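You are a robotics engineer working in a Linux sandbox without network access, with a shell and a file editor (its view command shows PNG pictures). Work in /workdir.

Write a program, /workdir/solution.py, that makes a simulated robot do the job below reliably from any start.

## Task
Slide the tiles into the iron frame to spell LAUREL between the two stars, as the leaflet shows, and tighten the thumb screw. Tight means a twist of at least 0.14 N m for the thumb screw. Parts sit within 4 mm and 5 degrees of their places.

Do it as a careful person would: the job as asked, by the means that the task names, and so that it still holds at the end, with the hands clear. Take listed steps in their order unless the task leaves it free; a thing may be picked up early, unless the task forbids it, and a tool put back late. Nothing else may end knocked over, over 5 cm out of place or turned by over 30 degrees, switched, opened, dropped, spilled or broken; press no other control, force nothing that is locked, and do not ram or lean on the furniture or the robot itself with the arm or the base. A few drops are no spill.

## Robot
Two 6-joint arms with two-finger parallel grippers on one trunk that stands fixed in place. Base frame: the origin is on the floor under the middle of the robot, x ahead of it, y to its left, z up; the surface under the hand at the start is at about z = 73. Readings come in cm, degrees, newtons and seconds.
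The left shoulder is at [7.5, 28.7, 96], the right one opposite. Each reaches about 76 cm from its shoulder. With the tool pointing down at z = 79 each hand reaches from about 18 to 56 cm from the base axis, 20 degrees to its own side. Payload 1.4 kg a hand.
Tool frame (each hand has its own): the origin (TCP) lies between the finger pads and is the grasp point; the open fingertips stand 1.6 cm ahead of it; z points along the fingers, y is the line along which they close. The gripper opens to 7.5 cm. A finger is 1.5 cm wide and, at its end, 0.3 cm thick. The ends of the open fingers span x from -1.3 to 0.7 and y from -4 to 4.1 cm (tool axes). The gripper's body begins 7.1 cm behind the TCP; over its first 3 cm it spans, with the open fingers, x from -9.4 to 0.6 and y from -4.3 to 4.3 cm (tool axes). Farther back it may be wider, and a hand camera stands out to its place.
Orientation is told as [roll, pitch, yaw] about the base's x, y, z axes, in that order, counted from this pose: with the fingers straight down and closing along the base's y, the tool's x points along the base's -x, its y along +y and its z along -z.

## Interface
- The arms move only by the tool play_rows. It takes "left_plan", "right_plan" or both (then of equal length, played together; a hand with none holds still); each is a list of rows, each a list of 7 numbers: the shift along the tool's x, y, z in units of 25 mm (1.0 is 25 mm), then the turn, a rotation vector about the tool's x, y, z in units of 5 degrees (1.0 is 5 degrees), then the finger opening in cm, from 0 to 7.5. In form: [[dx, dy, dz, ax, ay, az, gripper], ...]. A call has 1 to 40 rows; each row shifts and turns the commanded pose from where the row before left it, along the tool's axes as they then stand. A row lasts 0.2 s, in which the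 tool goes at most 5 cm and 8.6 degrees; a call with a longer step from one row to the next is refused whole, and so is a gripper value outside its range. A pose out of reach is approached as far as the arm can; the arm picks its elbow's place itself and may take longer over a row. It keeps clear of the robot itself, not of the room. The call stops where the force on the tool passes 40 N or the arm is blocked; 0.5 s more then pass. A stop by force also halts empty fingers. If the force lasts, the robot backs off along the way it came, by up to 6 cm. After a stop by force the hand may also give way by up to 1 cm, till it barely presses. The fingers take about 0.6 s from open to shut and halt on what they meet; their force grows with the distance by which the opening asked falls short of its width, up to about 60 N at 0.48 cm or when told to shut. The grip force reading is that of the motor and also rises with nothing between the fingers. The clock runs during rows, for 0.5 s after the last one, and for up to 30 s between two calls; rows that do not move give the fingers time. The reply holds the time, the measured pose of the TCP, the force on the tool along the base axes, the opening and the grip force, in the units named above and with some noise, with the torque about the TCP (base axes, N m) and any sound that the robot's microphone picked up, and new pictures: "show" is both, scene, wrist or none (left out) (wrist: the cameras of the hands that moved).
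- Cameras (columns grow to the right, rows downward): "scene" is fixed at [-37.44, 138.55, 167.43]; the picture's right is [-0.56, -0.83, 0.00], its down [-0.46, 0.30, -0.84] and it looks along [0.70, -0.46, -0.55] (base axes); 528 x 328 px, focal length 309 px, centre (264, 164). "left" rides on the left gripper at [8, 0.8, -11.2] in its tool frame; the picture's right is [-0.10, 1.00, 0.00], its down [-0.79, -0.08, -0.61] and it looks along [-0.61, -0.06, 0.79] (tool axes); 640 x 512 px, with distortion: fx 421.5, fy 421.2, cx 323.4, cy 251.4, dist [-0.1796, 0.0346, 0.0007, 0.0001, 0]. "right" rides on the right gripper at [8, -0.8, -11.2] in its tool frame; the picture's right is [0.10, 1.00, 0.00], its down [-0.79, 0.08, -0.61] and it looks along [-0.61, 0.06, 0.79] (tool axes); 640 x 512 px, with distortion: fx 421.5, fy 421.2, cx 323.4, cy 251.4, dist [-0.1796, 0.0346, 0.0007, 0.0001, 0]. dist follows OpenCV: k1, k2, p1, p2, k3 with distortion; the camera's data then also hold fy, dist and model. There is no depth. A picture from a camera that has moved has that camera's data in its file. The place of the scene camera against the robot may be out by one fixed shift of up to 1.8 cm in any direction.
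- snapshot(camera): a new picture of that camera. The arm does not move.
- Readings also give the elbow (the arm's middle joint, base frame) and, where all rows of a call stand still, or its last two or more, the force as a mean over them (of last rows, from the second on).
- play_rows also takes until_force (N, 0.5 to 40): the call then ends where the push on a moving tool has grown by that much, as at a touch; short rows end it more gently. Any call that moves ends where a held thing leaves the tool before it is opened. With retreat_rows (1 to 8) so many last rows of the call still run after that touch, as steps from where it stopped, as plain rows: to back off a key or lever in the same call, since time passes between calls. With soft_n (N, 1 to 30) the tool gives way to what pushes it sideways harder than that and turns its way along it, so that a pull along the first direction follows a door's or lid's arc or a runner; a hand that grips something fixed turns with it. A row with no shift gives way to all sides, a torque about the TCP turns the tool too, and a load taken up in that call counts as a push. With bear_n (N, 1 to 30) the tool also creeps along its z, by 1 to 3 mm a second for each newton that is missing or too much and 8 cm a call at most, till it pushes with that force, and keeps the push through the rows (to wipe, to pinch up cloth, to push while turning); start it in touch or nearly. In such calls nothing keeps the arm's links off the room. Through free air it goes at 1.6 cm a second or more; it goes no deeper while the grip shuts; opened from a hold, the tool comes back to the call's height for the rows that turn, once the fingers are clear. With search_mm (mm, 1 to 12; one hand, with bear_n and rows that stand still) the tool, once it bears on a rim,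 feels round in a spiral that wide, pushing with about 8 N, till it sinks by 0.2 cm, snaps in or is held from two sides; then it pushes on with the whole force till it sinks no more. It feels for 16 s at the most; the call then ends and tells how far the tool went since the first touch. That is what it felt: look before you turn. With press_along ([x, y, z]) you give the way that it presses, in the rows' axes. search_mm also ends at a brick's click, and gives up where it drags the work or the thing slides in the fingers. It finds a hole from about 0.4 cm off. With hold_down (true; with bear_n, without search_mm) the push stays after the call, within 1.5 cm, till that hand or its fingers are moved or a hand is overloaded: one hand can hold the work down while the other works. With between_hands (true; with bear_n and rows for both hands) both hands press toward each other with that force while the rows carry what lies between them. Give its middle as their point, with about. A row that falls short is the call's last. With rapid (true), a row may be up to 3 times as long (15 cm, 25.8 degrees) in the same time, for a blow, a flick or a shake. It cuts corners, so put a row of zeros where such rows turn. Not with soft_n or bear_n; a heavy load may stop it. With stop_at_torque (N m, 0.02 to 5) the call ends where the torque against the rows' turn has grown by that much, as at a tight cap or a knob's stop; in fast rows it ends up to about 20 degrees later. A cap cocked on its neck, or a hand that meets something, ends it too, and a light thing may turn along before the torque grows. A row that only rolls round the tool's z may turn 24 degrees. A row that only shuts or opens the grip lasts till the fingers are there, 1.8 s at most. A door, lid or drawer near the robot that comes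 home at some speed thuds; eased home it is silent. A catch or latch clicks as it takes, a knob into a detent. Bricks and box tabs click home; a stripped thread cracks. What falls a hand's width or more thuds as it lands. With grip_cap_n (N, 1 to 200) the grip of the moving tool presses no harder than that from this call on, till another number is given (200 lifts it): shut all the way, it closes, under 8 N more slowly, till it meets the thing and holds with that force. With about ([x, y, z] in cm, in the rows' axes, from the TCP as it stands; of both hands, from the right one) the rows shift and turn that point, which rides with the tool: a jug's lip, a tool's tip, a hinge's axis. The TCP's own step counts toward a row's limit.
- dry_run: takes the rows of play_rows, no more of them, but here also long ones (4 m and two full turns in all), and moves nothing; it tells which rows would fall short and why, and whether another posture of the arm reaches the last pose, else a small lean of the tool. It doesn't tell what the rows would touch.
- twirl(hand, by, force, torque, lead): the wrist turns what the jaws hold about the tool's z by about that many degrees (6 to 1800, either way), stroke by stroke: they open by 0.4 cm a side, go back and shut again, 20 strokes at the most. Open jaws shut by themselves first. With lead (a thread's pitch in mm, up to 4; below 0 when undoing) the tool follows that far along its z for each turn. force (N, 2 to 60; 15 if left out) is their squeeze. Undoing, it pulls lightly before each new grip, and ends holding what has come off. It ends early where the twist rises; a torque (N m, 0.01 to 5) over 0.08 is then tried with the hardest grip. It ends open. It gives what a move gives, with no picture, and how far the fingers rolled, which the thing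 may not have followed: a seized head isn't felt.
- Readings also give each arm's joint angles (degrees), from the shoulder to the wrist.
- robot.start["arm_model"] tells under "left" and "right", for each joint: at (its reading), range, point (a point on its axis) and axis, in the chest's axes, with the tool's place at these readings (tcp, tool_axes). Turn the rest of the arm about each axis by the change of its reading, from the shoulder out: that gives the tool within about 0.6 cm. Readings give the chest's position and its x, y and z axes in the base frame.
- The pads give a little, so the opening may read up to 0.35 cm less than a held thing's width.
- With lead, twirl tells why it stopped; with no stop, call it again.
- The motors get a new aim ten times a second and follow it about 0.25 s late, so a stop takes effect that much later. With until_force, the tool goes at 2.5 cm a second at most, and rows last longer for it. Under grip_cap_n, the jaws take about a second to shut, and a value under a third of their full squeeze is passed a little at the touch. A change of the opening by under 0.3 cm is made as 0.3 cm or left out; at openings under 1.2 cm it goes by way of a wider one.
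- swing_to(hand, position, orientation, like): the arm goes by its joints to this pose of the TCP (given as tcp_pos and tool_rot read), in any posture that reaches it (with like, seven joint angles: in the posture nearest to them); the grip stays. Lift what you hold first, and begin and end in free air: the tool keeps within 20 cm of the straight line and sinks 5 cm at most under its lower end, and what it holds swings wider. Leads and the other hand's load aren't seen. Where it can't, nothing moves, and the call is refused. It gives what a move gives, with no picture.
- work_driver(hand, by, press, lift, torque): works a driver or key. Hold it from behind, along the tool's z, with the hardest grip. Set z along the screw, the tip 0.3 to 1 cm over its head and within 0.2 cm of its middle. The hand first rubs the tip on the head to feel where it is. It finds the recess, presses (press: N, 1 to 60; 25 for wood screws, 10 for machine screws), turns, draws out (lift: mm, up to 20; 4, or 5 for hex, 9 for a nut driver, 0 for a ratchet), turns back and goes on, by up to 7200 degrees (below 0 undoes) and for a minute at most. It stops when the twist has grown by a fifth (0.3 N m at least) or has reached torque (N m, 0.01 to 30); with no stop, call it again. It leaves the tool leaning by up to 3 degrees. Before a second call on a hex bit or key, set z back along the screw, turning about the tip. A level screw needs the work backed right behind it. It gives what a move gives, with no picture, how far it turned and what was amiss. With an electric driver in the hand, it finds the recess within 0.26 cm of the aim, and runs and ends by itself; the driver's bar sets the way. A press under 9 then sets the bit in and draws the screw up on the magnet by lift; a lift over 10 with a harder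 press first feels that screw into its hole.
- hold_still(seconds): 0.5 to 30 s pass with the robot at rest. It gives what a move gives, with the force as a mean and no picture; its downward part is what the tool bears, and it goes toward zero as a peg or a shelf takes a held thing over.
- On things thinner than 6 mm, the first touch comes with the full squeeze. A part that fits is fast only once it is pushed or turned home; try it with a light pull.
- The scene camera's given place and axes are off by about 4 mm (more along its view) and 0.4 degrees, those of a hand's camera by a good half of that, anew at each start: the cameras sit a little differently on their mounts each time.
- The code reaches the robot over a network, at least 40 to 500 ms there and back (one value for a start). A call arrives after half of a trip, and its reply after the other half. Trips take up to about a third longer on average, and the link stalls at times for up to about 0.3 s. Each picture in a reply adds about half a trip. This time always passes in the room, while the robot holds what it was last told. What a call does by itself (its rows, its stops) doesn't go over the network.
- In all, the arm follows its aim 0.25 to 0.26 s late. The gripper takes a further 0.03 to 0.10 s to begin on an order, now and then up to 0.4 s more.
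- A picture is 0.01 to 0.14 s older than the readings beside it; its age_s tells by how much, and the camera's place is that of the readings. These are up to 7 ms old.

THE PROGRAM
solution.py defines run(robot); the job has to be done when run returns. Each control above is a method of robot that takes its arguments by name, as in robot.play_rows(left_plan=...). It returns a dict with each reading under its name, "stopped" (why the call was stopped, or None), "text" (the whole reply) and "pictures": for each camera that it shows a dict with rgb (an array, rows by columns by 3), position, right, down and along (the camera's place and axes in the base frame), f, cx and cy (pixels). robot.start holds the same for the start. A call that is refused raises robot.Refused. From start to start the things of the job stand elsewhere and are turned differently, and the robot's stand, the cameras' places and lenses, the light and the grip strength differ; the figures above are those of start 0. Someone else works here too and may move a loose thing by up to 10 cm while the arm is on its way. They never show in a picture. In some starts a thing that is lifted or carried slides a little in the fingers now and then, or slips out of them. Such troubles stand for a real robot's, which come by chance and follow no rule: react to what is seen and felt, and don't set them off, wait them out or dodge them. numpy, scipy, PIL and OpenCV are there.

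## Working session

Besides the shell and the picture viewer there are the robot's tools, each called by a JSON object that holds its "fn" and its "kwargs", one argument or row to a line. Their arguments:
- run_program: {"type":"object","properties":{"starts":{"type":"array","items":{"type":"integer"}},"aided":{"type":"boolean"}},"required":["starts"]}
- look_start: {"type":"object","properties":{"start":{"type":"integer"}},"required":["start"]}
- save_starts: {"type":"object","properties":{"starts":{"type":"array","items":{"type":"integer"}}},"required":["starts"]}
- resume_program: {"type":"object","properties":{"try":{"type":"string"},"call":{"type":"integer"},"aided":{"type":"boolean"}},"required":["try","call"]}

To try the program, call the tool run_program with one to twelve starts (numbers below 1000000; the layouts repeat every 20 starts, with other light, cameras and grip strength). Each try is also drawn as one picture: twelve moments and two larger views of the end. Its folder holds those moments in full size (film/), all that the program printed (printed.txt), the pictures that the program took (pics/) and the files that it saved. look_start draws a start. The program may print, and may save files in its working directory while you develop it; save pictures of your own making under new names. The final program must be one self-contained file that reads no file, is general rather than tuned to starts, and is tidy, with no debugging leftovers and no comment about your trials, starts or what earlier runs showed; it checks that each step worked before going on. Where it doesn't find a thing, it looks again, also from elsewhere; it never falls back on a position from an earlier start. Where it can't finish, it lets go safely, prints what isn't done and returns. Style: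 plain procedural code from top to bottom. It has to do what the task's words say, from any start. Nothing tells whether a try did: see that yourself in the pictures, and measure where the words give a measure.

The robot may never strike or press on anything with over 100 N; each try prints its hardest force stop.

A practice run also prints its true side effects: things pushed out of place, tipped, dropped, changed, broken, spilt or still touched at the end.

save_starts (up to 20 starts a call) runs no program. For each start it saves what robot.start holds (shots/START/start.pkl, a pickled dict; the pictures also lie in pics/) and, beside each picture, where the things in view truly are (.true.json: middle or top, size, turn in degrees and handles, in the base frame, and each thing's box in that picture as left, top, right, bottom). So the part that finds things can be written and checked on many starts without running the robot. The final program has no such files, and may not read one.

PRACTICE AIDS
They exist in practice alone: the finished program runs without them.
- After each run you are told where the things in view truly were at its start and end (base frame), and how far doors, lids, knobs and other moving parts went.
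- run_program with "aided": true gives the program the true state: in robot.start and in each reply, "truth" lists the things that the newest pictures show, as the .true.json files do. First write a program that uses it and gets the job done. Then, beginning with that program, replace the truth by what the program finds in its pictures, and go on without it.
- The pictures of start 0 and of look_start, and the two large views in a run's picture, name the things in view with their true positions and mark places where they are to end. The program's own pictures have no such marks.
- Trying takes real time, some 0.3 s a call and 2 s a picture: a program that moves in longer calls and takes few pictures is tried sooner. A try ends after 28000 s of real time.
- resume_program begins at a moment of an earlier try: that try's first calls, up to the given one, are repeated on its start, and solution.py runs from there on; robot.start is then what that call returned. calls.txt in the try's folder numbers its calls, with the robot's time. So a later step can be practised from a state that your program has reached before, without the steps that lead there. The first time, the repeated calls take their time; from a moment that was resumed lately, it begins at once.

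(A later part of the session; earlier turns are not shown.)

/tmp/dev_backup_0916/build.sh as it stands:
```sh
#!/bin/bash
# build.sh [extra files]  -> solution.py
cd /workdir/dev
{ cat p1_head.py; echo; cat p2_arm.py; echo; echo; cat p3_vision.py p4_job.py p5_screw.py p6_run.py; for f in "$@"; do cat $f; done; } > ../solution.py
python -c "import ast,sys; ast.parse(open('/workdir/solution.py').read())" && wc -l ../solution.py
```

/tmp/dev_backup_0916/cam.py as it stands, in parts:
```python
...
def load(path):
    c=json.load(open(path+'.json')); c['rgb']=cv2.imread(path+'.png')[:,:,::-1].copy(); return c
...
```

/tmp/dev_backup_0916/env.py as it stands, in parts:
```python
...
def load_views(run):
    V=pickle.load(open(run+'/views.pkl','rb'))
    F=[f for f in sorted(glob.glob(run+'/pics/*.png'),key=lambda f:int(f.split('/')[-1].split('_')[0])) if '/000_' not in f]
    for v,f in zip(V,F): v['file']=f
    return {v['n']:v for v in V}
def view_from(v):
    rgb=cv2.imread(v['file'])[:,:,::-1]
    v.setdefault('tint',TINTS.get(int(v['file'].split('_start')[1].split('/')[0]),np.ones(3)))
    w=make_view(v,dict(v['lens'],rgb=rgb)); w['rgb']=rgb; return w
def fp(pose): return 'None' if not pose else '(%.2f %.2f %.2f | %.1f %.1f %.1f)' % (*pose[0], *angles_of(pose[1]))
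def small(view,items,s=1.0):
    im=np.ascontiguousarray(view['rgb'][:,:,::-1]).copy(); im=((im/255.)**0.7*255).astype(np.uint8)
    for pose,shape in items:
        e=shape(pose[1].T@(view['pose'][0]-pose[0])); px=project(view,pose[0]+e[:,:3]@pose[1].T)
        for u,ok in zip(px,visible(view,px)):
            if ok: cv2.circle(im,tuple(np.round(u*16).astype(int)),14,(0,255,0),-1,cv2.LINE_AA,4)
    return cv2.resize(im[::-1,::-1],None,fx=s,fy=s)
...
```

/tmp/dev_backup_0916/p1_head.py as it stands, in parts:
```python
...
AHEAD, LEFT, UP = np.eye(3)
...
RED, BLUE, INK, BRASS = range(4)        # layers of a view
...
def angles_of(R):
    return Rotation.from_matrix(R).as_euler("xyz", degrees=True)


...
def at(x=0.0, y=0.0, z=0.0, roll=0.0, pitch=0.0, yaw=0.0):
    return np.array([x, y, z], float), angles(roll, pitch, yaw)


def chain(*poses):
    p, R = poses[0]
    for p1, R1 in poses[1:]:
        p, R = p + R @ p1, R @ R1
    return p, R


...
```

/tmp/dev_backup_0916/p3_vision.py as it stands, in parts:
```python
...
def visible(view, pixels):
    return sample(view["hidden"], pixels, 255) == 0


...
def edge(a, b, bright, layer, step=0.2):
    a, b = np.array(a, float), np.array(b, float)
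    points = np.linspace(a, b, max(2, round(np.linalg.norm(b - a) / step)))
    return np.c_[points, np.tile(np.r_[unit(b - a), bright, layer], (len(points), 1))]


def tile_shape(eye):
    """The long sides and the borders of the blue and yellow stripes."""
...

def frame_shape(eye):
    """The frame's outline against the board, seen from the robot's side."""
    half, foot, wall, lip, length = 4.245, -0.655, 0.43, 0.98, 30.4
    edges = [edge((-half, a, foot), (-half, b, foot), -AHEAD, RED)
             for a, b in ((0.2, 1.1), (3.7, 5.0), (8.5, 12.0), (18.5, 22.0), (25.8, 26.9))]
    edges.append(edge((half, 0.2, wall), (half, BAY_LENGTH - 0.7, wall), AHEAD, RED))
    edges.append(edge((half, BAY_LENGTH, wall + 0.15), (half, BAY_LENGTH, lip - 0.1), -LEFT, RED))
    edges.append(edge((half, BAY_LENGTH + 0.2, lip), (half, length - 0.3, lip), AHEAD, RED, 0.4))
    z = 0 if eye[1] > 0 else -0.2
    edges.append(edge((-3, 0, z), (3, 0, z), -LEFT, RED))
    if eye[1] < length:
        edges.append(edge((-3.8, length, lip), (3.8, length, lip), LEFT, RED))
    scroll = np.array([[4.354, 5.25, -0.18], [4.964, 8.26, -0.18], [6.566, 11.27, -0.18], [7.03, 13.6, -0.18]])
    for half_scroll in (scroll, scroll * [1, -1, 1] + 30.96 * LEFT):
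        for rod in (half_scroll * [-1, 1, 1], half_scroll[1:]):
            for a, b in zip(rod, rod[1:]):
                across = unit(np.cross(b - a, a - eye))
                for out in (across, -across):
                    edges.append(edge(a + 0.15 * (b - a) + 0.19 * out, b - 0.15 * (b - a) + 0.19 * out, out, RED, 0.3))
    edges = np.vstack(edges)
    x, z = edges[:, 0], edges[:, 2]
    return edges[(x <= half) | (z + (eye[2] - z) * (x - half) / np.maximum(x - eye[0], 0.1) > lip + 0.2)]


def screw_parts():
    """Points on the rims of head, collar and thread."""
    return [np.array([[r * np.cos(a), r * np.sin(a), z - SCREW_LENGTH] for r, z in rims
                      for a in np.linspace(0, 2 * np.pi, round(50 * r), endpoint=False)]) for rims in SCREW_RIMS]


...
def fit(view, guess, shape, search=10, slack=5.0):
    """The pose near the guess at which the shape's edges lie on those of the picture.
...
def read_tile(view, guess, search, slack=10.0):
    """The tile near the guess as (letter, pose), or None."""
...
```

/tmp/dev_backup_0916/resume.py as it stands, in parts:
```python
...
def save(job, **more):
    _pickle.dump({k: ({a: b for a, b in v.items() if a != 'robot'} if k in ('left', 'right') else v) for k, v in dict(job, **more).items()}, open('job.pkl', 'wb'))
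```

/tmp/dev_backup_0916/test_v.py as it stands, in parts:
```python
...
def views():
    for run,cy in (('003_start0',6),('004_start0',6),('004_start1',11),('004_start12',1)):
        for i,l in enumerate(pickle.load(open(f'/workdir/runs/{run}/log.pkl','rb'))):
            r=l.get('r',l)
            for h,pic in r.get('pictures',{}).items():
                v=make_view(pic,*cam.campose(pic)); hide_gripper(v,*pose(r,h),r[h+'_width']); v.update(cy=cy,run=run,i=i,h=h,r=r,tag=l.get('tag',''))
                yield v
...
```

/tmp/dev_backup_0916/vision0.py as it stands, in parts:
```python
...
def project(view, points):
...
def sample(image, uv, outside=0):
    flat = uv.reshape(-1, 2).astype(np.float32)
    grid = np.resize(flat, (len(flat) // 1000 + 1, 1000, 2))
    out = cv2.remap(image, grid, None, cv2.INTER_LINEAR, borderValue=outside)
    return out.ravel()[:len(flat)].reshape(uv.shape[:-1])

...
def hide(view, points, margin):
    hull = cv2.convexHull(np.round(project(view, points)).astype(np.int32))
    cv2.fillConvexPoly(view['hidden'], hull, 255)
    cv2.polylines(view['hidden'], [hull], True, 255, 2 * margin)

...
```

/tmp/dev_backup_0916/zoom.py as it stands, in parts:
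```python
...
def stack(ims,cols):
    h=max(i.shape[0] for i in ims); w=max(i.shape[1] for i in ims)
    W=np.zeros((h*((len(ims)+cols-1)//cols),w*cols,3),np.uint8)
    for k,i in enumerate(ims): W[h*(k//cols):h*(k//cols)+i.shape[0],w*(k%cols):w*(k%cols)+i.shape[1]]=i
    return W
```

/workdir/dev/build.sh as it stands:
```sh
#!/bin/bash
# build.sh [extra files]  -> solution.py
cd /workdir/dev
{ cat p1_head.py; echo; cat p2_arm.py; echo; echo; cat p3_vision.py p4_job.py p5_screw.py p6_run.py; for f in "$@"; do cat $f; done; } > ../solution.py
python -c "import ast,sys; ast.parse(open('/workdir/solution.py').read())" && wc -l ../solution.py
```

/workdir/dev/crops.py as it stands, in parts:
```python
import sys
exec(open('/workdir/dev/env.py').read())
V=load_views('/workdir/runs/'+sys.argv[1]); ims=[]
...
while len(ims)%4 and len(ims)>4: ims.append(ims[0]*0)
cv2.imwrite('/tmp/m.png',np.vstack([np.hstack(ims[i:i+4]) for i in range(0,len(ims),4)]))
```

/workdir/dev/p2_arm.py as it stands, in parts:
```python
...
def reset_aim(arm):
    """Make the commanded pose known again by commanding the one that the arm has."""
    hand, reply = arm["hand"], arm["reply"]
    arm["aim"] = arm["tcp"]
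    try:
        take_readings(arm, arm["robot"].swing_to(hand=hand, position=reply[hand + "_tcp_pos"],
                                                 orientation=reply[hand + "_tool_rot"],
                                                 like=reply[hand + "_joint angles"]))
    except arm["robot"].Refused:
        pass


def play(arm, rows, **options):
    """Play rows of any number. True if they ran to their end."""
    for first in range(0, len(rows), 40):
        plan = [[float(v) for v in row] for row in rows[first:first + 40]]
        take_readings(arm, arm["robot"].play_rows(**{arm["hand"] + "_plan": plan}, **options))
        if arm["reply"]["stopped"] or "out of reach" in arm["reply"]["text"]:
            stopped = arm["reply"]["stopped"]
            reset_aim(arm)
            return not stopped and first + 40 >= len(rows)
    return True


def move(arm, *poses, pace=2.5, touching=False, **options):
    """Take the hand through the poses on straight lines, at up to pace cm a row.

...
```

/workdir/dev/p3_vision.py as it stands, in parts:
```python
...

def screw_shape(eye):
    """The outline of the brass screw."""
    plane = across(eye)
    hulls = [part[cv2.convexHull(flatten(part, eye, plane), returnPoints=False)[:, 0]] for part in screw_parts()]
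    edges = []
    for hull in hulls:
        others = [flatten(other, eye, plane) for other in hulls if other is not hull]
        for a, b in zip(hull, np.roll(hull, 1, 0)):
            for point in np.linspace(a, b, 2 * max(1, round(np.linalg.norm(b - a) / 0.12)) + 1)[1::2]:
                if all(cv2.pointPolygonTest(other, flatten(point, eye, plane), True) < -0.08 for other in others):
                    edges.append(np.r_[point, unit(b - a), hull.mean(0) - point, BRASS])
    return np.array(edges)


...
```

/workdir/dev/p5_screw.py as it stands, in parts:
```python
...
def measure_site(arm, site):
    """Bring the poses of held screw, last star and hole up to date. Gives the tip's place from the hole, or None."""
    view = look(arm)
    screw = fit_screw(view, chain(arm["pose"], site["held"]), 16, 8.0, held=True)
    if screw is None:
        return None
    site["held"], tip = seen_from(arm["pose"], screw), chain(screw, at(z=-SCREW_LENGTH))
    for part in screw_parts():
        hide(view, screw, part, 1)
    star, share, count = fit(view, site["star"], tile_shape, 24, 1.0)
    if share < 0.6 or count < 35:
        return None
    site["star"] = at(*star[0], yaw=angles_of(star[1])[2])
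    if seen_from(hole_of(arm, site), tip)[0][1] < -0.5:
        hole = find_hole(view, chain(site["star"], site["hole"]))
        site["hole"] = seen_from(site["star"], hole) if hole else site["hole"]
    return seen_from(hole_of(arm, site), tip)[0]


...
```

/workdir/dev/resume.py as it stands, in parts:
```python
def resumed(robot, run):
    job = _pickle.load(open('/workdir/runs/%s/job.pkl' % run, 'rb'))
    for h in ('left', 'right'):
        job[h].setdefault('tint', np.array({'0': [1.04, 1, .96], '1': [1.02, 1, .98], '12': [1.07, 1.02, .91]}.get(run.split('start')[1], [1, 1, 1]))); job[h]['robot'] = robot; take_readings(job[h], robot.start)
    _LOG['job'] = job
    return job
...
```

```bash
cd /workdir/dev && cat > fits.py <<'EOF'
import sys
exec(open('/workdir/dev/env.py').read())
V=load_views('/workdir/runs/'+sys.argv[1]); ims=[]
for n in map(int,sys.argv[2:]):
    v=V[n]; w=view_from(v)
    im=small(w,[(f[4][0],globals()[f[0]]) for f in v['fits']],1)
    ims.append(cv2.resize(im[90:440,110:460],None,fx=1.3,fy=1.3,interpolation=cv2.INTER_CUBIC)); cv2.putText(ims[-1],str(n),(5,20),0,0.7,(0,255,255),2)
    print(n,v['file'][-14:],v['by'],[(f[0],fp(f[1]),fp(f[4][0]),round(f[4][1],2)) for f in v['fits'] if f[0]!='screw_shape'])
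while len(ims)%3 and len(ims)>3: ims.append(ims[0]*0)
cv2.imwrite('/tmp/m.png',np.vstack([np.hstack(ims[i:i+3]) for i in range(0,len(ims),3)]))
EOF
python fits.py 031_start0 20 22 24 126 128 138; python - <<'EOF'
import pickle,glob
V=pickle.load(open('/workdir/runs/031_start0/views.pkl','rb')); print(len(V), len(glob.glob('/workdir/runs/031_start0/pics/*.png')))
EOF
```

```text
20 /334_right.png measure_site [('tile_shape', '(47.06 -5.51 75.94 | 0.0 0.0 -1.3)', '(47.26 -5.08 75.87 | -0.3 -0.7 -1.2)', np.float64(0.93))]
22 /336_right.png measure_site [('tile_shape', '(47.26 -5.08 75.87 | 0.0 0.0 -1.2)', '(47.21 -5.02 75.77 | -0.2 -0.6 -1.1)', np.float64(0.87))]
24 /338_right.png measure_site [('tile_shape', '(47.21 -5.02 75.77 | 0.0 0.0 -1.1)', '(47.04 -3.52 76.01 | 0.5 0.4 -0.4)', np.float64(0.76))]
126 /444_right.png measure_site [('tile_shape', '(47.06 -5.51 75.94 | 0.0 0.0 -1.3)', '(46.76 -5.41 76.07 | 0.8 0.5 0.2)', np.float64(0.74))]
128 /446_right.png measure_site [('tile_shape', '(46.76 -5.41 76.07 | 0.0 0.0 0.2)', '(46.27 -5.82 76.37 | 1.0 0.7 0.6)', np.float64(0.8))]
138 /456_right.png measure_site [('tile_shape', '(47.21 -5.04 75.79 | 0.0 0.0 -1.1)', '(46.19 -5.85 76.41 | 0.6 0.3 -0.3)', np.float64(0.8))]
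124 124
```

View /tmp/m.png

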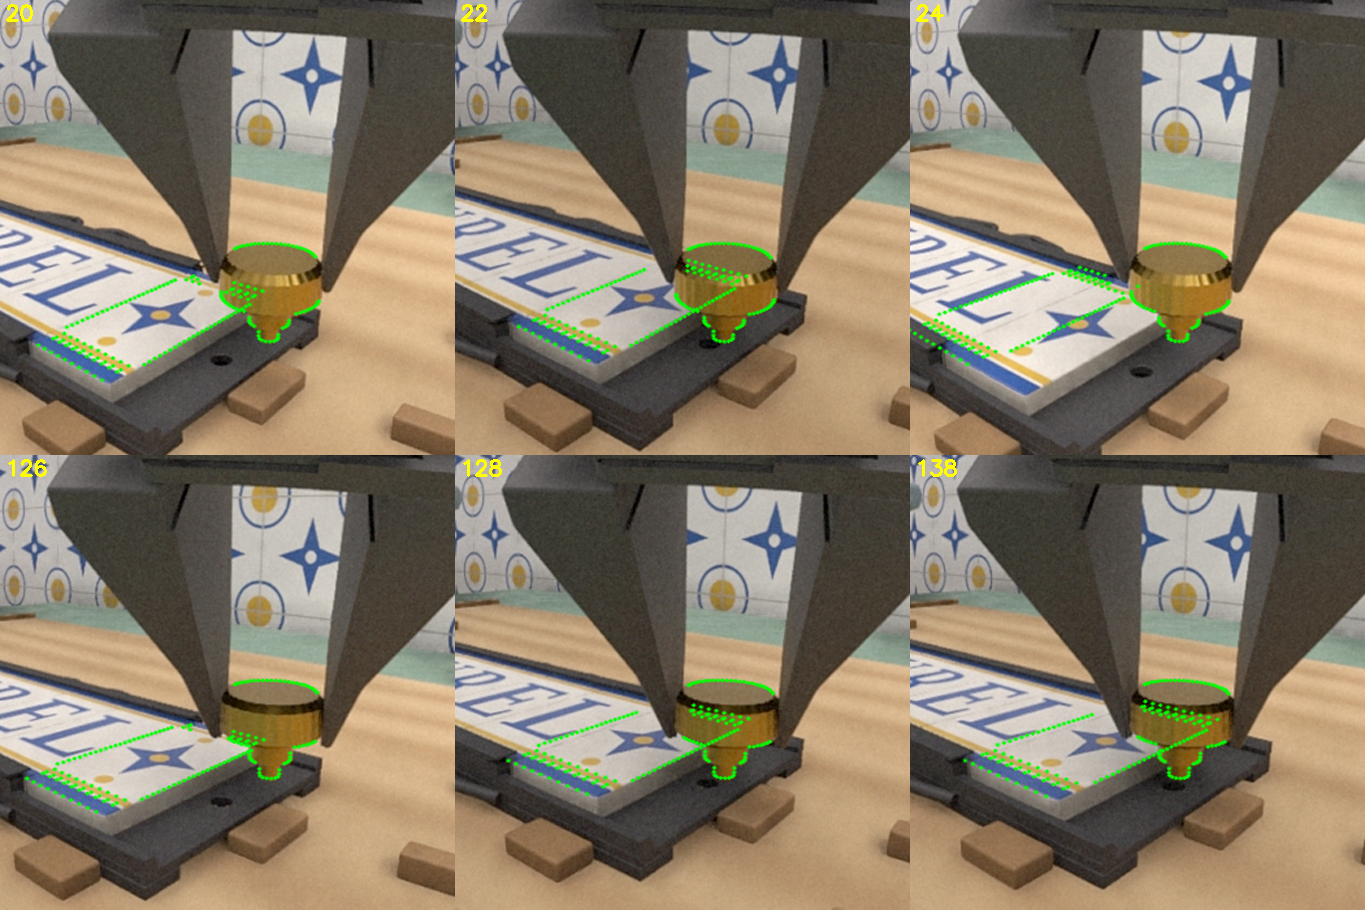

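```bash
cd /workdir/dev && cat > /tmp/star.py <<'EOF'
exec(open('/workdir/dev/env.py').read())
acc=[];N=0
xs=np.arange(-4,4.001,0.01); ys=np.arange(-2,2.001,0.01)
S=np.zeros((len(xs),len(ys),3)); W=np.zeros((len(xs),len(ys)))
for run in ('014_start0','014_start1','014_start12'):
    V=load_views('/workdir/runs/'+run)
    for n,v in V.items():
        if v['by'] not in ('hover_over','pick_tile'): continue
        fs=[f for f in v['fits'] if f[0]=='tile_shape' and f[4][1]>0.9]
        if not fs: continue
        w=view_from(v); t=read_tile(w,fs[-1][4][0],4)
        if not t or t[0]!='*': continue
        p,R=t[1]
        px=project(w,p+xs[:,None,None]*R[:,0]+ys[:,None]*R[:,1]).reshape(len(xs),len(ys),2)
        im=np.stack([sample(np.float32(w['rgb'][:,:,c]),px) for c in range(3)],-1); m=visible(w,px)
        im=im/np.percentile(im[m],80,axis=0)*220
        S+=im*m[...,None]; W+=m; N+=1
print(N)
A=S/np.maximum(W,1)[...,None]; np.save('/tmp/star.npy',A)
im=np.ascontiguousarray(np.clip(A[::-1,::-1,::-1],0,255).astype(np.uint8))
im=np.ascontiguousarray(np.rot90(im))
cv2.imwrite('/tmp/m.png',cv2.resize(im,None,fx=1.5,fy=1.5))
r=A[:,:,0]; th=(np.percentile(r[250:550,60:340],3)+220)/2; print(th)
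for x in (0.45,0.5,0.6,0.8,1.0,1.2,1.4,1.6,1.8):
    for s in (1,-1):
        row=r[int(round((s*x+4)*100))]; k=np.flatnonzero(row[40:-40]<th)+40
        print('x',s*x,(ys[k[0]],ys[k[-1]]) if len(k) else None, end=' | ')
    print()
for y in (0.45,0.5,0.6,0.8,1.0,1.2,1.4):
    for s in (1,-1):
        row=r[:,int(round((s*y+2)*100))]; k=np.flatnonzero(row[200:-200]<th)+200
        print('y',s*y,(xs[k[0]],xs[k[-1]]) if len(k) else None, end=' | ')
    print()
b=A[:,:,2]-A[:,:,0]; lab=cv2.connectedComponentsWithStats((b<-60).astype(np.uint8))
for st,c in zip(lab[2],lab[3]): print(st, c[1]/100-4, c[0]/100-2, np.sqrt(st[4]/np.pi)/100)
EOF
python /tmp/star.py 2>&1 | sed 's/np.float64//g' | cut -c1-200
```

```text
34
134.89245728548835
x 0.45 ((-0.4299999999999986), (0.4300000000000024)) | x -0.45 ((-0.4199999999999986), (0.42000000000000215)) | 
x 0.5 ((-0.4099999999999986), (0.40000000000000213)) | x -0.5 ((-0.3999999999999986), (0.40000000000000213)) | 
x 0.6 ((-0.36999999999999855), (0.3700000000000019)) | x -0.6 ((-0.36999999999999855), (0.3700000000000019)) | 
x 0.8 ((-0.3099999999999985), (0.3100000000000023)) | x -0.8 ((-0.3099999999999985), (0.30000000000000204)) | 
x 1.0 ((-0.24999999999999845), (0.240000000000002)) | x -1.0 ((-0.23999999999999844), (0.2300000000000022)) | 
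x 1.2 ((-0.1899999999999984), (0.18000000000000194)) | x -1.2 ((-0.17999999999999838), (0.16000000000000192)) | 
x 1.4 ((-0.11999999999999833), (0.1100000000000021)) | x -1.4 ((-0.10999999999999832), (0.10000000000000187)) | 
x 1.6 ((-0.05999999999999828), (0.0500000000000016)) | x -1.6 ((-0.04999999999999827), (0.04000000000000181)) | 
x 1.8 None | x -1.8 None | 
y 0.45 ((-0.4100000000000765), (0.42999999999990557)) | y -0.45 ((-0.4100000000000765), (0.4199999999999058)) | 
y 0.5 ((-0.38000000000007716), (0.3999999999999062)) | y -0.5 ((-0.38000000000007716), (0.3899999999999064)) | 
y 0.6 ((-0.3500000000000778), (0.35999999999990706)) | y -0.6 ((-0.3500000000000778), (0.35999999999990706)) | 
y 0.8 ((-0.2700000000000795), (0.27999999999990877)) | y -0.8 ((-0.2700000000000795), (0.27999999999990877)) | 
y 1.0 ((-0.200000000000081), (0.20999999999991026)) | y -1.0 ((-0.200000000000081), (0.20999999999991026)) | 
y 1.2 ((-0.1300000000000825), (0.12999999999991196)) | y -1.2 ((-0.1300000000000825), (0.12999999999991196)) | 
y 1.4 ((-0.060000000000083986), (0.059999999999913456)) | y -1.4 ((-0.060000000000083986), (0.059999999999913456)) | 
[     0      0    401    801 295273] 0.0329061241630626 0.000744361997202514 3.0657513764678703
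[   23    89   354    31 10868] -2.960462826647037 -0.002730033124769937 0.5881659496303265
[ 171  142   59   59 2682] -2.289888143176734 -0.0018903803131991026 0.292182667991263
[ 173  374   55   53 2255] 0.00011973392461150922 -0.0011396895787141315 0.26791580642889434
[ 174  605   52   51 2085] 2.297242206235012 -0.0017793764988009997 0.2576191205429449
[  27  684  346   25 8038] 2.9621149539686487 -0.02224060711619824 0.5058235725176625
```

View /tmp/m.png

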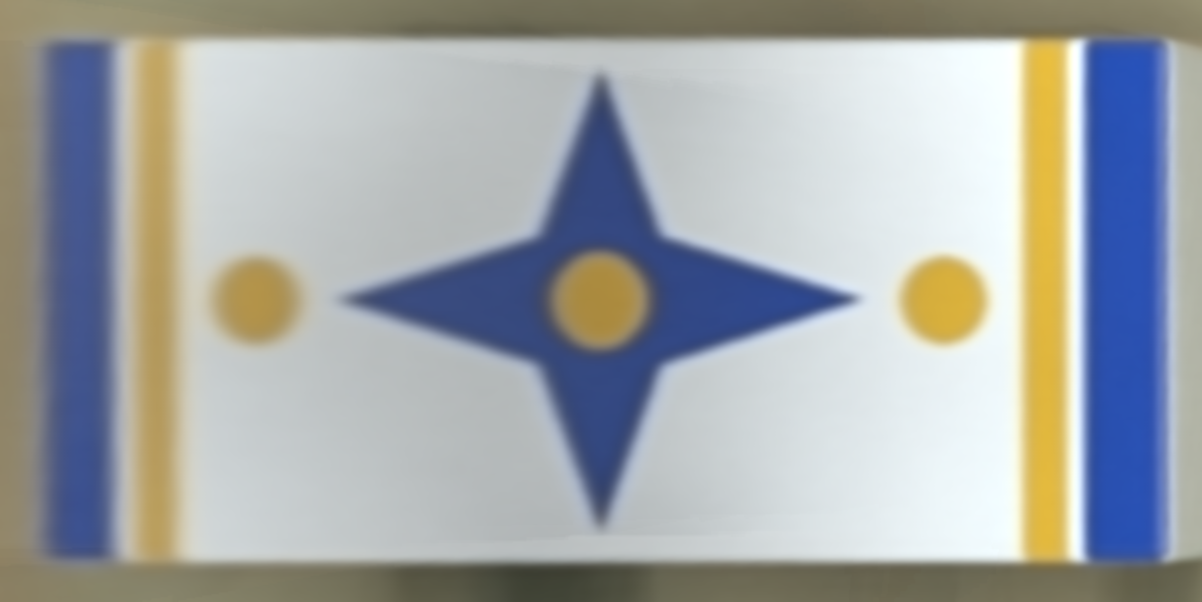

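```bash
cd /workdir/dev && cat > /tmp/ev.py <<'EOF'
exec(open('/workdir/dev/env.py').read())
import pickle
data=[]
for run in sorted(glob.glob('/workdir/runs/02[2-9]_*')+glob.glob('/workdir/runs/03*_*')):
    if not os.path.exists(run+'/views.pkl'): continue
    V=load_views(run)
    for n,v in V.items():
        if v['by']!='measure_site' or not v['truth']: continue
        sf=[f for f in v['fits'] if f[0]=='screw_shape']; tf=[f for f in v['fits'] if f[0]!='screw_shape']
        T=[t for t in v['truth'] if t['name']=='thumb screw']; S=sorted([t for t in v['truth'] if t['name']=='star tile'],key=lambda t:t['centre'][1])
        if not sf or not tf or not T or not S or 'file' not in v: continue
        data.append((run[-11:],n,v,sf[0][4][0],np.array(T[0]['centre'])-np.array(S[0]['centre']),T[0]['tilt']))
pickle.dump(data,open('/tmp/site.pkl','wb'))
import collections; print(collections.Counter(d[0] for d in data))
EOF
python /tmp/ev.py
cat > /tmp/ev2.py <<'EOF'
exec(open('/workdir/dev/env.py').read())
from multiprocessing import Pool
data=pickle.load(open('/tmp/site.pkl','rb'))
def mk(glyph=True,dots=True,far=0,near=0,seam=False,step=0.12):
    def shape(eye):
        e=tile_shape(eye)
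        E=[e if seam else e[e[:,1]<1.7]]
        for sx in (-1,1):
            for sy in (-1,1):
                if glyph:
                    for a,b in (((0.55,0.393),(1.35,0.135)),((0.376,0.55),(0.12,1.25))):
                        E.append(edge((sx*a[0],sy*a[1],0),(sx*b[0],sy*b[1],0),(sx,sy,0),RED,step))
            if dots:
                a=np.linspace(0,2*np.pi,12,endpoint=False); c,s=np.cos(a),np.sin(a); z=0*a
                E.append(np.c_[sx*2.295+0.3*c,0.3*s,z,-s,c,z,c,s,z,z+BLUE])
        if far:
            E.append(edge((2.814,2,0),(2.814,2+far,0),-AHEAD,BLUE,0.3)); E.append(edge((3.23,2,0),(3.23,2+far,0),-AHEAD,RED,0.3))
        if near:
            E.append(edge((-2.814,2,0),(-2.814,2+near,0),AHEAD,BLUE,0.3))
        return np.vstack(E)
    return shape
variants=dict(old=tile_shape,glyph=mk(dots=False),gd=mk(),gdseam=mk(seam=True),far3=mk(far=3),far7=mk(far=7),far7n=mk(far=7,near=7),gfar7=mk(far=7,dots=False))
def one(i):
    run,n,v,screw,rel,tilt=data[i]
    rng=np.random.default_rng(i)
    w=view_from(v)
    for part in screw_parts(): hide(w,screw,part,1)
    mid=chain(screw,at(z=-0.55))[0]
    guess=at(*(mid-rel+[0,0,0.35]+rng.normal(0,0.3,3)),yaw=-1)
    out={}
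    for k,sh in variants.items():
        star,share,count=fit(w,guess,sh,24,1.0)
        star=at(*star[0],yaw=angles_of(star[1])[2])
        out[k]=np.r_[star[1].T@(mid-star[0])+[0,0,.35]-rel,share,count]
    return out
with Pool(4) as p: R=p.map(one,range(len(data)))
runs=np.array([d[0] for d in data])
for k in variants:
    A=np.array([r[k] for r in R]); dev=A[:,:3]-np.median(A[:,:3],0)
    print(k,'median',np.median(A[:,:3],0),'p50',np.percentile(abs(dev),50,0),'p90',np.percentile(abs(dev),90,0),'max',abs(dev).max(0),'share min %.2f p10 %.2f count min %d'%(A[:,3].min(),np.percentile(A[:,3],10),A[:,4].min()))
    print('     ',' '.join('%s%s'%(r[:3],np.median(A[runs==r,:3],0)) for r in sorted(set(runs))))
pickle.dump(R,open('/tmp/R.pkl','wb'))
EOF
nproc; time python /tmp/ev2.py
```

```text
Counter({'/031_start0': 62, '029_start12': 33, '030_start12': 26})
2
old median [-0.03  0.03  0.05] p50 [0.04 0.06 0.05] p90 [0.13 0.2  0.09] max [0.86 1.92 0.6 ] share min 0.69 p10 0.84 count min 53
      /03[-0.03  0.04  0.06] 029[-0.01  0.05 -0.01] 030[-0.06  0.03  0.04]
glyph median [ 0.09  0.08 -0.05] p50 [0.06 0.05 0.02] p90 [0.12 0.12 0.06] max [0.21 0.19 0.09] share min 0.92 p10 0.95 count min 68
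      /03[ 0.14  0.14 -0.07] 029[ 0.05  0.05 -0.04] 030[ 0.01  0.06 -0.02]
gd median [ 0.08  0.08 -0.05] p50 [0.06 0.05 0.02] p90 [0.12 0.11 0.06] max [0.22 0.19 0.09] share min 0.90 p10 0.94 count min 77
      /03[ 0.14  0.14 -0.06] 029[ 0.05  0.05 -0.05] 030[-0.    0.05 -0.01]
gdseam median [0.01 0.04 0.02] p50 [0.04 0.05 0.02] p90 [0.1  0.12 0.06] max [0.21 0.18 0.13] share min 0.82 p10 0.89 count min 96
      /03[0.03 0.07 0.02] 029[-0.01  0.01  0.01] 030[-0.04  0.03  0.04]
far3 median [ 0.08  0.07 -0.03] p50 [0.08 0.06 0.03] p90 [0.16 0.12 0.06] max [0.21 0.21 0.1 ] share min 0.91 p10 0.93 count min 81
      /03[ 0.14  0.14 -0.06] 029[-0.01  0.03 -0.02] 030[-0.02  0.04 -0.02]
far7 median [ 0.07  0.05 -0.03] p50 [0.1  0.07 0.04] p90 [0.18 0.14 0.07] max [0.33 2.16 0.17] share min 0.57 p10 0.93 count min 89
      /03[ 0.14  0.14 -0.07] 029[-0.04 -0.    0.  ] 030[-0.04  0.03 -0.  ]
far7n median [ 0.07  0.07 -0.02] p50 [0.08 0.06 0.03] p90 [0.15 0.13 0.07] max [0.22 1.98 0.11] share min 0.62 p10 0.92 count min 113
      /03[ 0.14  0.14 -0.06] 029[0. 0. 0.] 030[-0.02  0.03 -0.  ]
gfar7 median [ 0.07  0.05 -0.03] p50 [0.1  0.07 0.04] p90 [0.17 0.16 0.07] max [0.29 2.17 0.17] share min 0.56 p10 0.93 count min 78
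      /03[ 0.15  0.14 -0.07] 029[-0.06 -0.    0.  ] 030[-0.04  0.02 -0.  ]
real	0m16.989s
user	0m32.633s
sys	0m0.599s
```

```bash
cd /workdir/dev && python - <<'EOF'
s=open('/tmp/ev2.py').read()
i=s.index('variants=dict('); j=s.index('\n',i)
s=s[:i]+"variants=dict(gdseam=mk(seam=True),gseam=mk(seam=True,dots=False),gseam1=mk(seam=True,dots=False,step=0.08),gd=mk())"+s[j:]
s+='''
for k in ('gseam','gd'):
    print(k)
    for i,d in enumerate(data):
        if d[4][2]<0.95: print(d[0],d[1],'true',d[4],'est',R[i][k][:3]+d[4],end='\\n')
'''
open('/tmp/ev3.py','w').write(s)
EOF
python /tmp/ev3.py | head -70
```

```text
gdseam median [0.01 0.04 0.02] p50 [0.04 0.05 0.02] p90 [0.1  0.12 0.06] max [0.21 0.18 0.13] share min 0.82 p10 0.89 count min 96
      /03[0.03 0.07 0.02] 029[-0.01  0.01  0.01] 030[-0.04  0.03  0.04]
gseam median [-0.01  0.03  0.03] p50 [0.04 0.05 0.02] p90 [0.1  0.12 0.06] max [0.16 0.19 0.12] share min 0.78 p10 0.88 count min 82
      /03[-0.01  0.05  0.04] 029[-0.01  0.01  0.01] 030[-0.05  0.02  0.04]
gseam1 median [-0.    0.04  0.02] p50 [0.04 0.05 0.02] p90 [0.11 0.14 0.06] max [0.19 0.2  0.14] share min 0.81 p10 0.89 count min 95
      /03[0.03 0.07 0.01] 029[-0.01  0.01  0.01] 030[-0.05  0.02  0.04]
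gd median [ 0.08  0.08 -0.05] p50 [0.06 0.05 0.02] p90 [0.12 0.11 0.06] max [0.22 0.19 0.09] share min 0.90 p10 0.94 count min 77
      /03[ 0.14  0.14 -0.06] 029[ 0.05  0.05 -0.05] 030[-0.    0.05 -0.01]
gseam
029_start12 37 true [ 0.  -2.4  0.7] est [ 0.01 -2.33  0.7 ]
029_start12 39 true [ 0.  -2.4  0.7] est [ 0.02 -2.32  0.69]
029_start12 41 true [ 0.  -2.4  0.7] est [-0.01 -2.34  0.71]
029_start12 43 true [ 0.  -2.4  0.7] est [-0.01 -2.34  0.7 ]
029_start12 45 true [ 0.  -2.4  0.7] est [ 0.01 -2.32  0.69]
029_start12 47 true [ 0.  -2.4  0.7] est [-0.04 -2.36  0.72]
029_start12 49 true [ 0.  -2.4  0.7] est [-0.04 -2.35  0.71]
029_start12 51 true [ 0.  -2.4  0.7] est [ 0.02 -2.32  0.69]
029_start12 53 true [ 0.  -2.4  0.7] est [ 0.03 -2.31  0.68]
029_start12 55 true [ 0.  -2.4  0.7] est [ 0.05 -2.32  0.69]
029_start12 78 true [-0.4 -2.5  0.9] est [-0.47 -2.49  0.96]
029_start12 80 true [-0.3 -2.4  0.9] est [-0.37 -2.39  0.94]
029_start12 96 true [ 0.  -2.5  0.7] est [ 0.01 -2.43  0.72]
030_start12 21 true [-0.2 -3.1  0.9] est [-0.19 -3.14  0.94]
030_start12 23 true [-0.3 -2.5  0.9] est [-0.43 -2.61  0.99]
030_start12 25 true [-0.3 -2.5  0.9] est [-0.44 -2.63  1.  ]
030_start12 27 true [-0.3 -2.5  0.9] est [-0.35 -2.58  1.  ]
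030_start12 29 true [ 0.  -2.4  0.8] est [-0.02 -2.36  0.84]
030_start12 31 true [ 0.  -2.4  0.8] est [ 0.05 -2.32  0.8 ]
030_start12 33 true [ 0.  -2.4  0.8] est [-0.02 -2.37  0.83]
030_start12 35 true [ 0.  -2.4  0.8] est [ 0.03 -2.34  0.81]
030_start12 37 true [ 0.  -2.4  0.8] est [-0.05 -2.38  0.84]
030_start12 39 true [ 0.  -2.4  0.8] est [ 0.03 -2.33  0.81]
030_start12 41 true [ 0.  -2.4  0.8] est [-0.05 -2.37  0.85]
030_start12 43 true [ 0.1 -2.4  0.8] est [-0.04 -2.37  0.84]
030_start12 45 true [ 0.1 -2.4  0.8] est [-0.06 -2.38  0.85]
030_start12 47 true [ 0.1 -2.4  0.8] est [-0.05 -2.37  0.85]
030_start12 49 true [ 0.1 -2.4  0.8] est [ 0.04 -2.32  0.8 ]
030_start12 51 true [ 0.1 -2.4  0.8] est [ 0.04 -2.32  0.8 ]
030_start12 63 true [-0.2 -2.5  0.9] est [-0.26 -2.47  0.94]
030_start12 65 true [ 0.  -2.4  0.7] est [ 0.   -2.45  0.77]
030_start12 67 true [ 0.  -2.4  0.7] est [ 0.04 -2.43  0.75]
/031_start0 146 true [ 0.8 -2.5  0.9] est [ 0.89 -2.41  0.9 ]
/031_start0 254 true [ 0.  -2.3  0.9] est [-0.05 -2.38  0.97]
/031_start0 256 true [ 0.  -2.3  0.7] est [ 0.07 -2.3   0.73]
gd
029_start12 37 true [ 0.  -2.4  0.7] est [ 0.09 -2.28  0.65]
029_start12 39 true [ 0.  -2.4  0.7] est [ 0.12 -2.25  0.63]
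029_start12 41 true [ 0.  -2.4  0.7] est [ 0.04 -2.31  0.67]
029_start12 43 true [ 0.  -2.4  0.7] est [ 0.07 -2.29  0.65]
029_start12 45 true [ 0.  -2.4  0.7] est [ 0.07 -2.28  0.65]
029_start12 47 true [ 0.  -2.4  0.7] est [ 0.07 -2.28  0.65]
029_start12 49 true [ 0.  -2.4  0.7] est [ 0.02 -2.32  0.68]
029_start12 51 true [ 0.  -2.4  0.7] est [ 0.1  -2.27  0.65]
029_start12 53 true [ 0.  -2.4  0.7] est [ 0.09 -2.28  0.65]
029_start12 55 true [ 0.  -2.4  0.7] est [ 0.1  -2.28  0.65]
029_start12 78 true [-0.4 -2.5  0.9] est [-0.42 -2.46  0.92]
029_start12 80 true [-0.3 -2.4  0.9] est [-0.31 -2.35  0.9 ]
029_start12 96 true [ 0.  -2.5  0.7] est [ 0.12 -2.36  0.65]
030_start12 21 true [-0.2 -3.1  0.9] est [-0.13 -3.09  0.88]
030_start12 23 true [-0.3 -2.5  0.9] est [-0.3  -2.51  0.9 ]
030_start12 25 true [-0.3 -2.5  0.9] est [-0.29 -2.51  0.9 ]
030_start12 27 true [-0.3 -2.5  0.9] est [-0.18 -2.45  0.88]
030_start12 29 true [ 0.  -2.4  0.8] est [-0.03 -2.37  0.83]
030_start12 31 true [ 0.  -2.4  0.8] est [ 0.07 -2.31  0.77]
030_start12 33 true [ 0.  -2.4  0.8] est [-0.   -2.36  0.81]
030_start12 35 true [ 0.  -2.4  0.8] est [ 0.05 -2.33  0.79]
030_start12 37 true [ 0.  -2.4  0.8] est [-0.02 -2.36  0.82]
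030_start12 39 true [ 0.  -2.4  0.8] est [ 0.05 -2.31  0.78]
030_start12 41 true [ 0.  -2.4  0.8] est [-0.01 -2.34  0.81]
030_start12 43 true [ 0.1 -2.4  0.8] est [ 0.02 -2.32  0.79]
```

```bash
cd /workdir/dev && python - <<'EOF'
def sub(path, old, new):
    s = open(path).read()
    assert s.count(old) == 1, (path, old, s.count(old))
    open(path, 'w').write(s.replace(old, new))
sub('p3_vision.py', '''def frame_shape(eye):''', '''def star_shape(eye):
    """A tile with the four points of its star."""
    flanks = np.array([[(0.55, 0.393, 0), (1.35, 0.135, 0)], [(0.376, 0.55, 0), (0.12, 1.25, 0)]])
    quarters = [(x, y, 0) for x in (-1, 1) for y in (-1, 1)]
    return np.vstack([tile_shape(eye), *(edge(a * out, b * out, out, RED, 0.1) for a, b in flanks for out in quarters)])


def frame_shape(eye):''')
sub('p5_screw.py', '''fit(view, site["star"], tile_shape, 24, 1.0)
    if share < 0.6 or count < 35:''', '''fit(view, site["star"], star_shape, 30, 1.0)
    if share < 0.7 or count < 55:''')
sub('p2_arm.py', '''                                                 like=reply[hand + "_joint angles"]))
    except arm["robot"].Refused:
        pass
''', '''                                                 like=reply[hand + "_joint angles"]))
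        arm["adrift"] = False
    except arm["robot"].Refused:
        arm["adrift"] = True
''')
sub('p2_arm.py', '''        if arm["reply"]["stopped"] or "out of reach" in arm["reply"]["text"]:
            stopped = arm["reply"]["stopped"]
            reset_aim(arm)
            return not stopped and first + 40 >= len(rows)
    return True
''', '''        stopped = arm["reply"]["stopped"]
        if stopped or "out of reach" in arm["reply"]["text"]:
            reset_aim(arm)
            return not stopped and first + 40 >= len(rows)
    if arm["adrift"]:
        reset_aim(arm)
    return True
''')
sub('resume.py', "job[h]['robot'] = robot;", "job[h]['robot'] = robot; job[h]['adrift'] = False;")
s=open('/tmp/ev2.py').read()
i=s.index('variants=dict('); j=s.index('\n',i)
s=(s[:i]+"variants=dict(star=star_shape)"+s[j:]).replace('normal(0,0.3,3)','normal(0,1,3)*[.45,.45,.3]').replace('sh,24','sh,30')+'''
A=np.array([r['star'] for r in R]); bad=abs(A[:,:3]).max(1)>0.25; print(A[bad])
'''
open('/tmp/ev3.py','w').write(s)
EOF
python /tmp/ev3.py; python crops.py 031_start0 187 189 191 193 195 227 229 231
```

```text
star median [-0.01  0.04  0.03] p50 [0.04 0.05 0.02] p90 [0.11 0.13 0.07] max [1.22 1.32 0.85] share min 0.51 p10 0.89 count min 45
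      /03[-0.    0.06  0.04] 029[-0.01  0.04  0.01] 030[-0.05  0.02  0.04]
[[ 1.02  1.33 -0.71  0.65 71.  ]
 [ 0.33  0.89 -0.23  0.51 45.  ]
 [ 1.21  1.35 -0.83  0.62 60.  ]]
```

View /tmp/m.png

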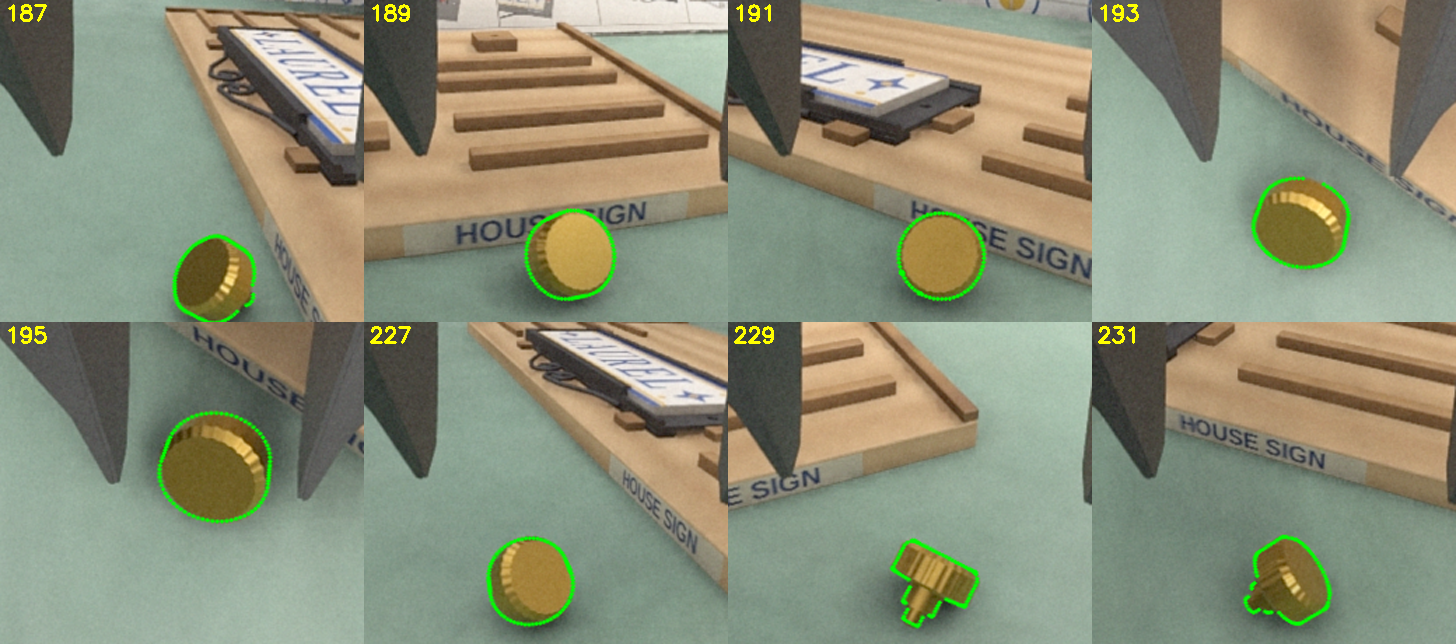

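```bash
cd /workdir/dev && ./build.sh tail.py
```

```text
1427 ../solution.py
```

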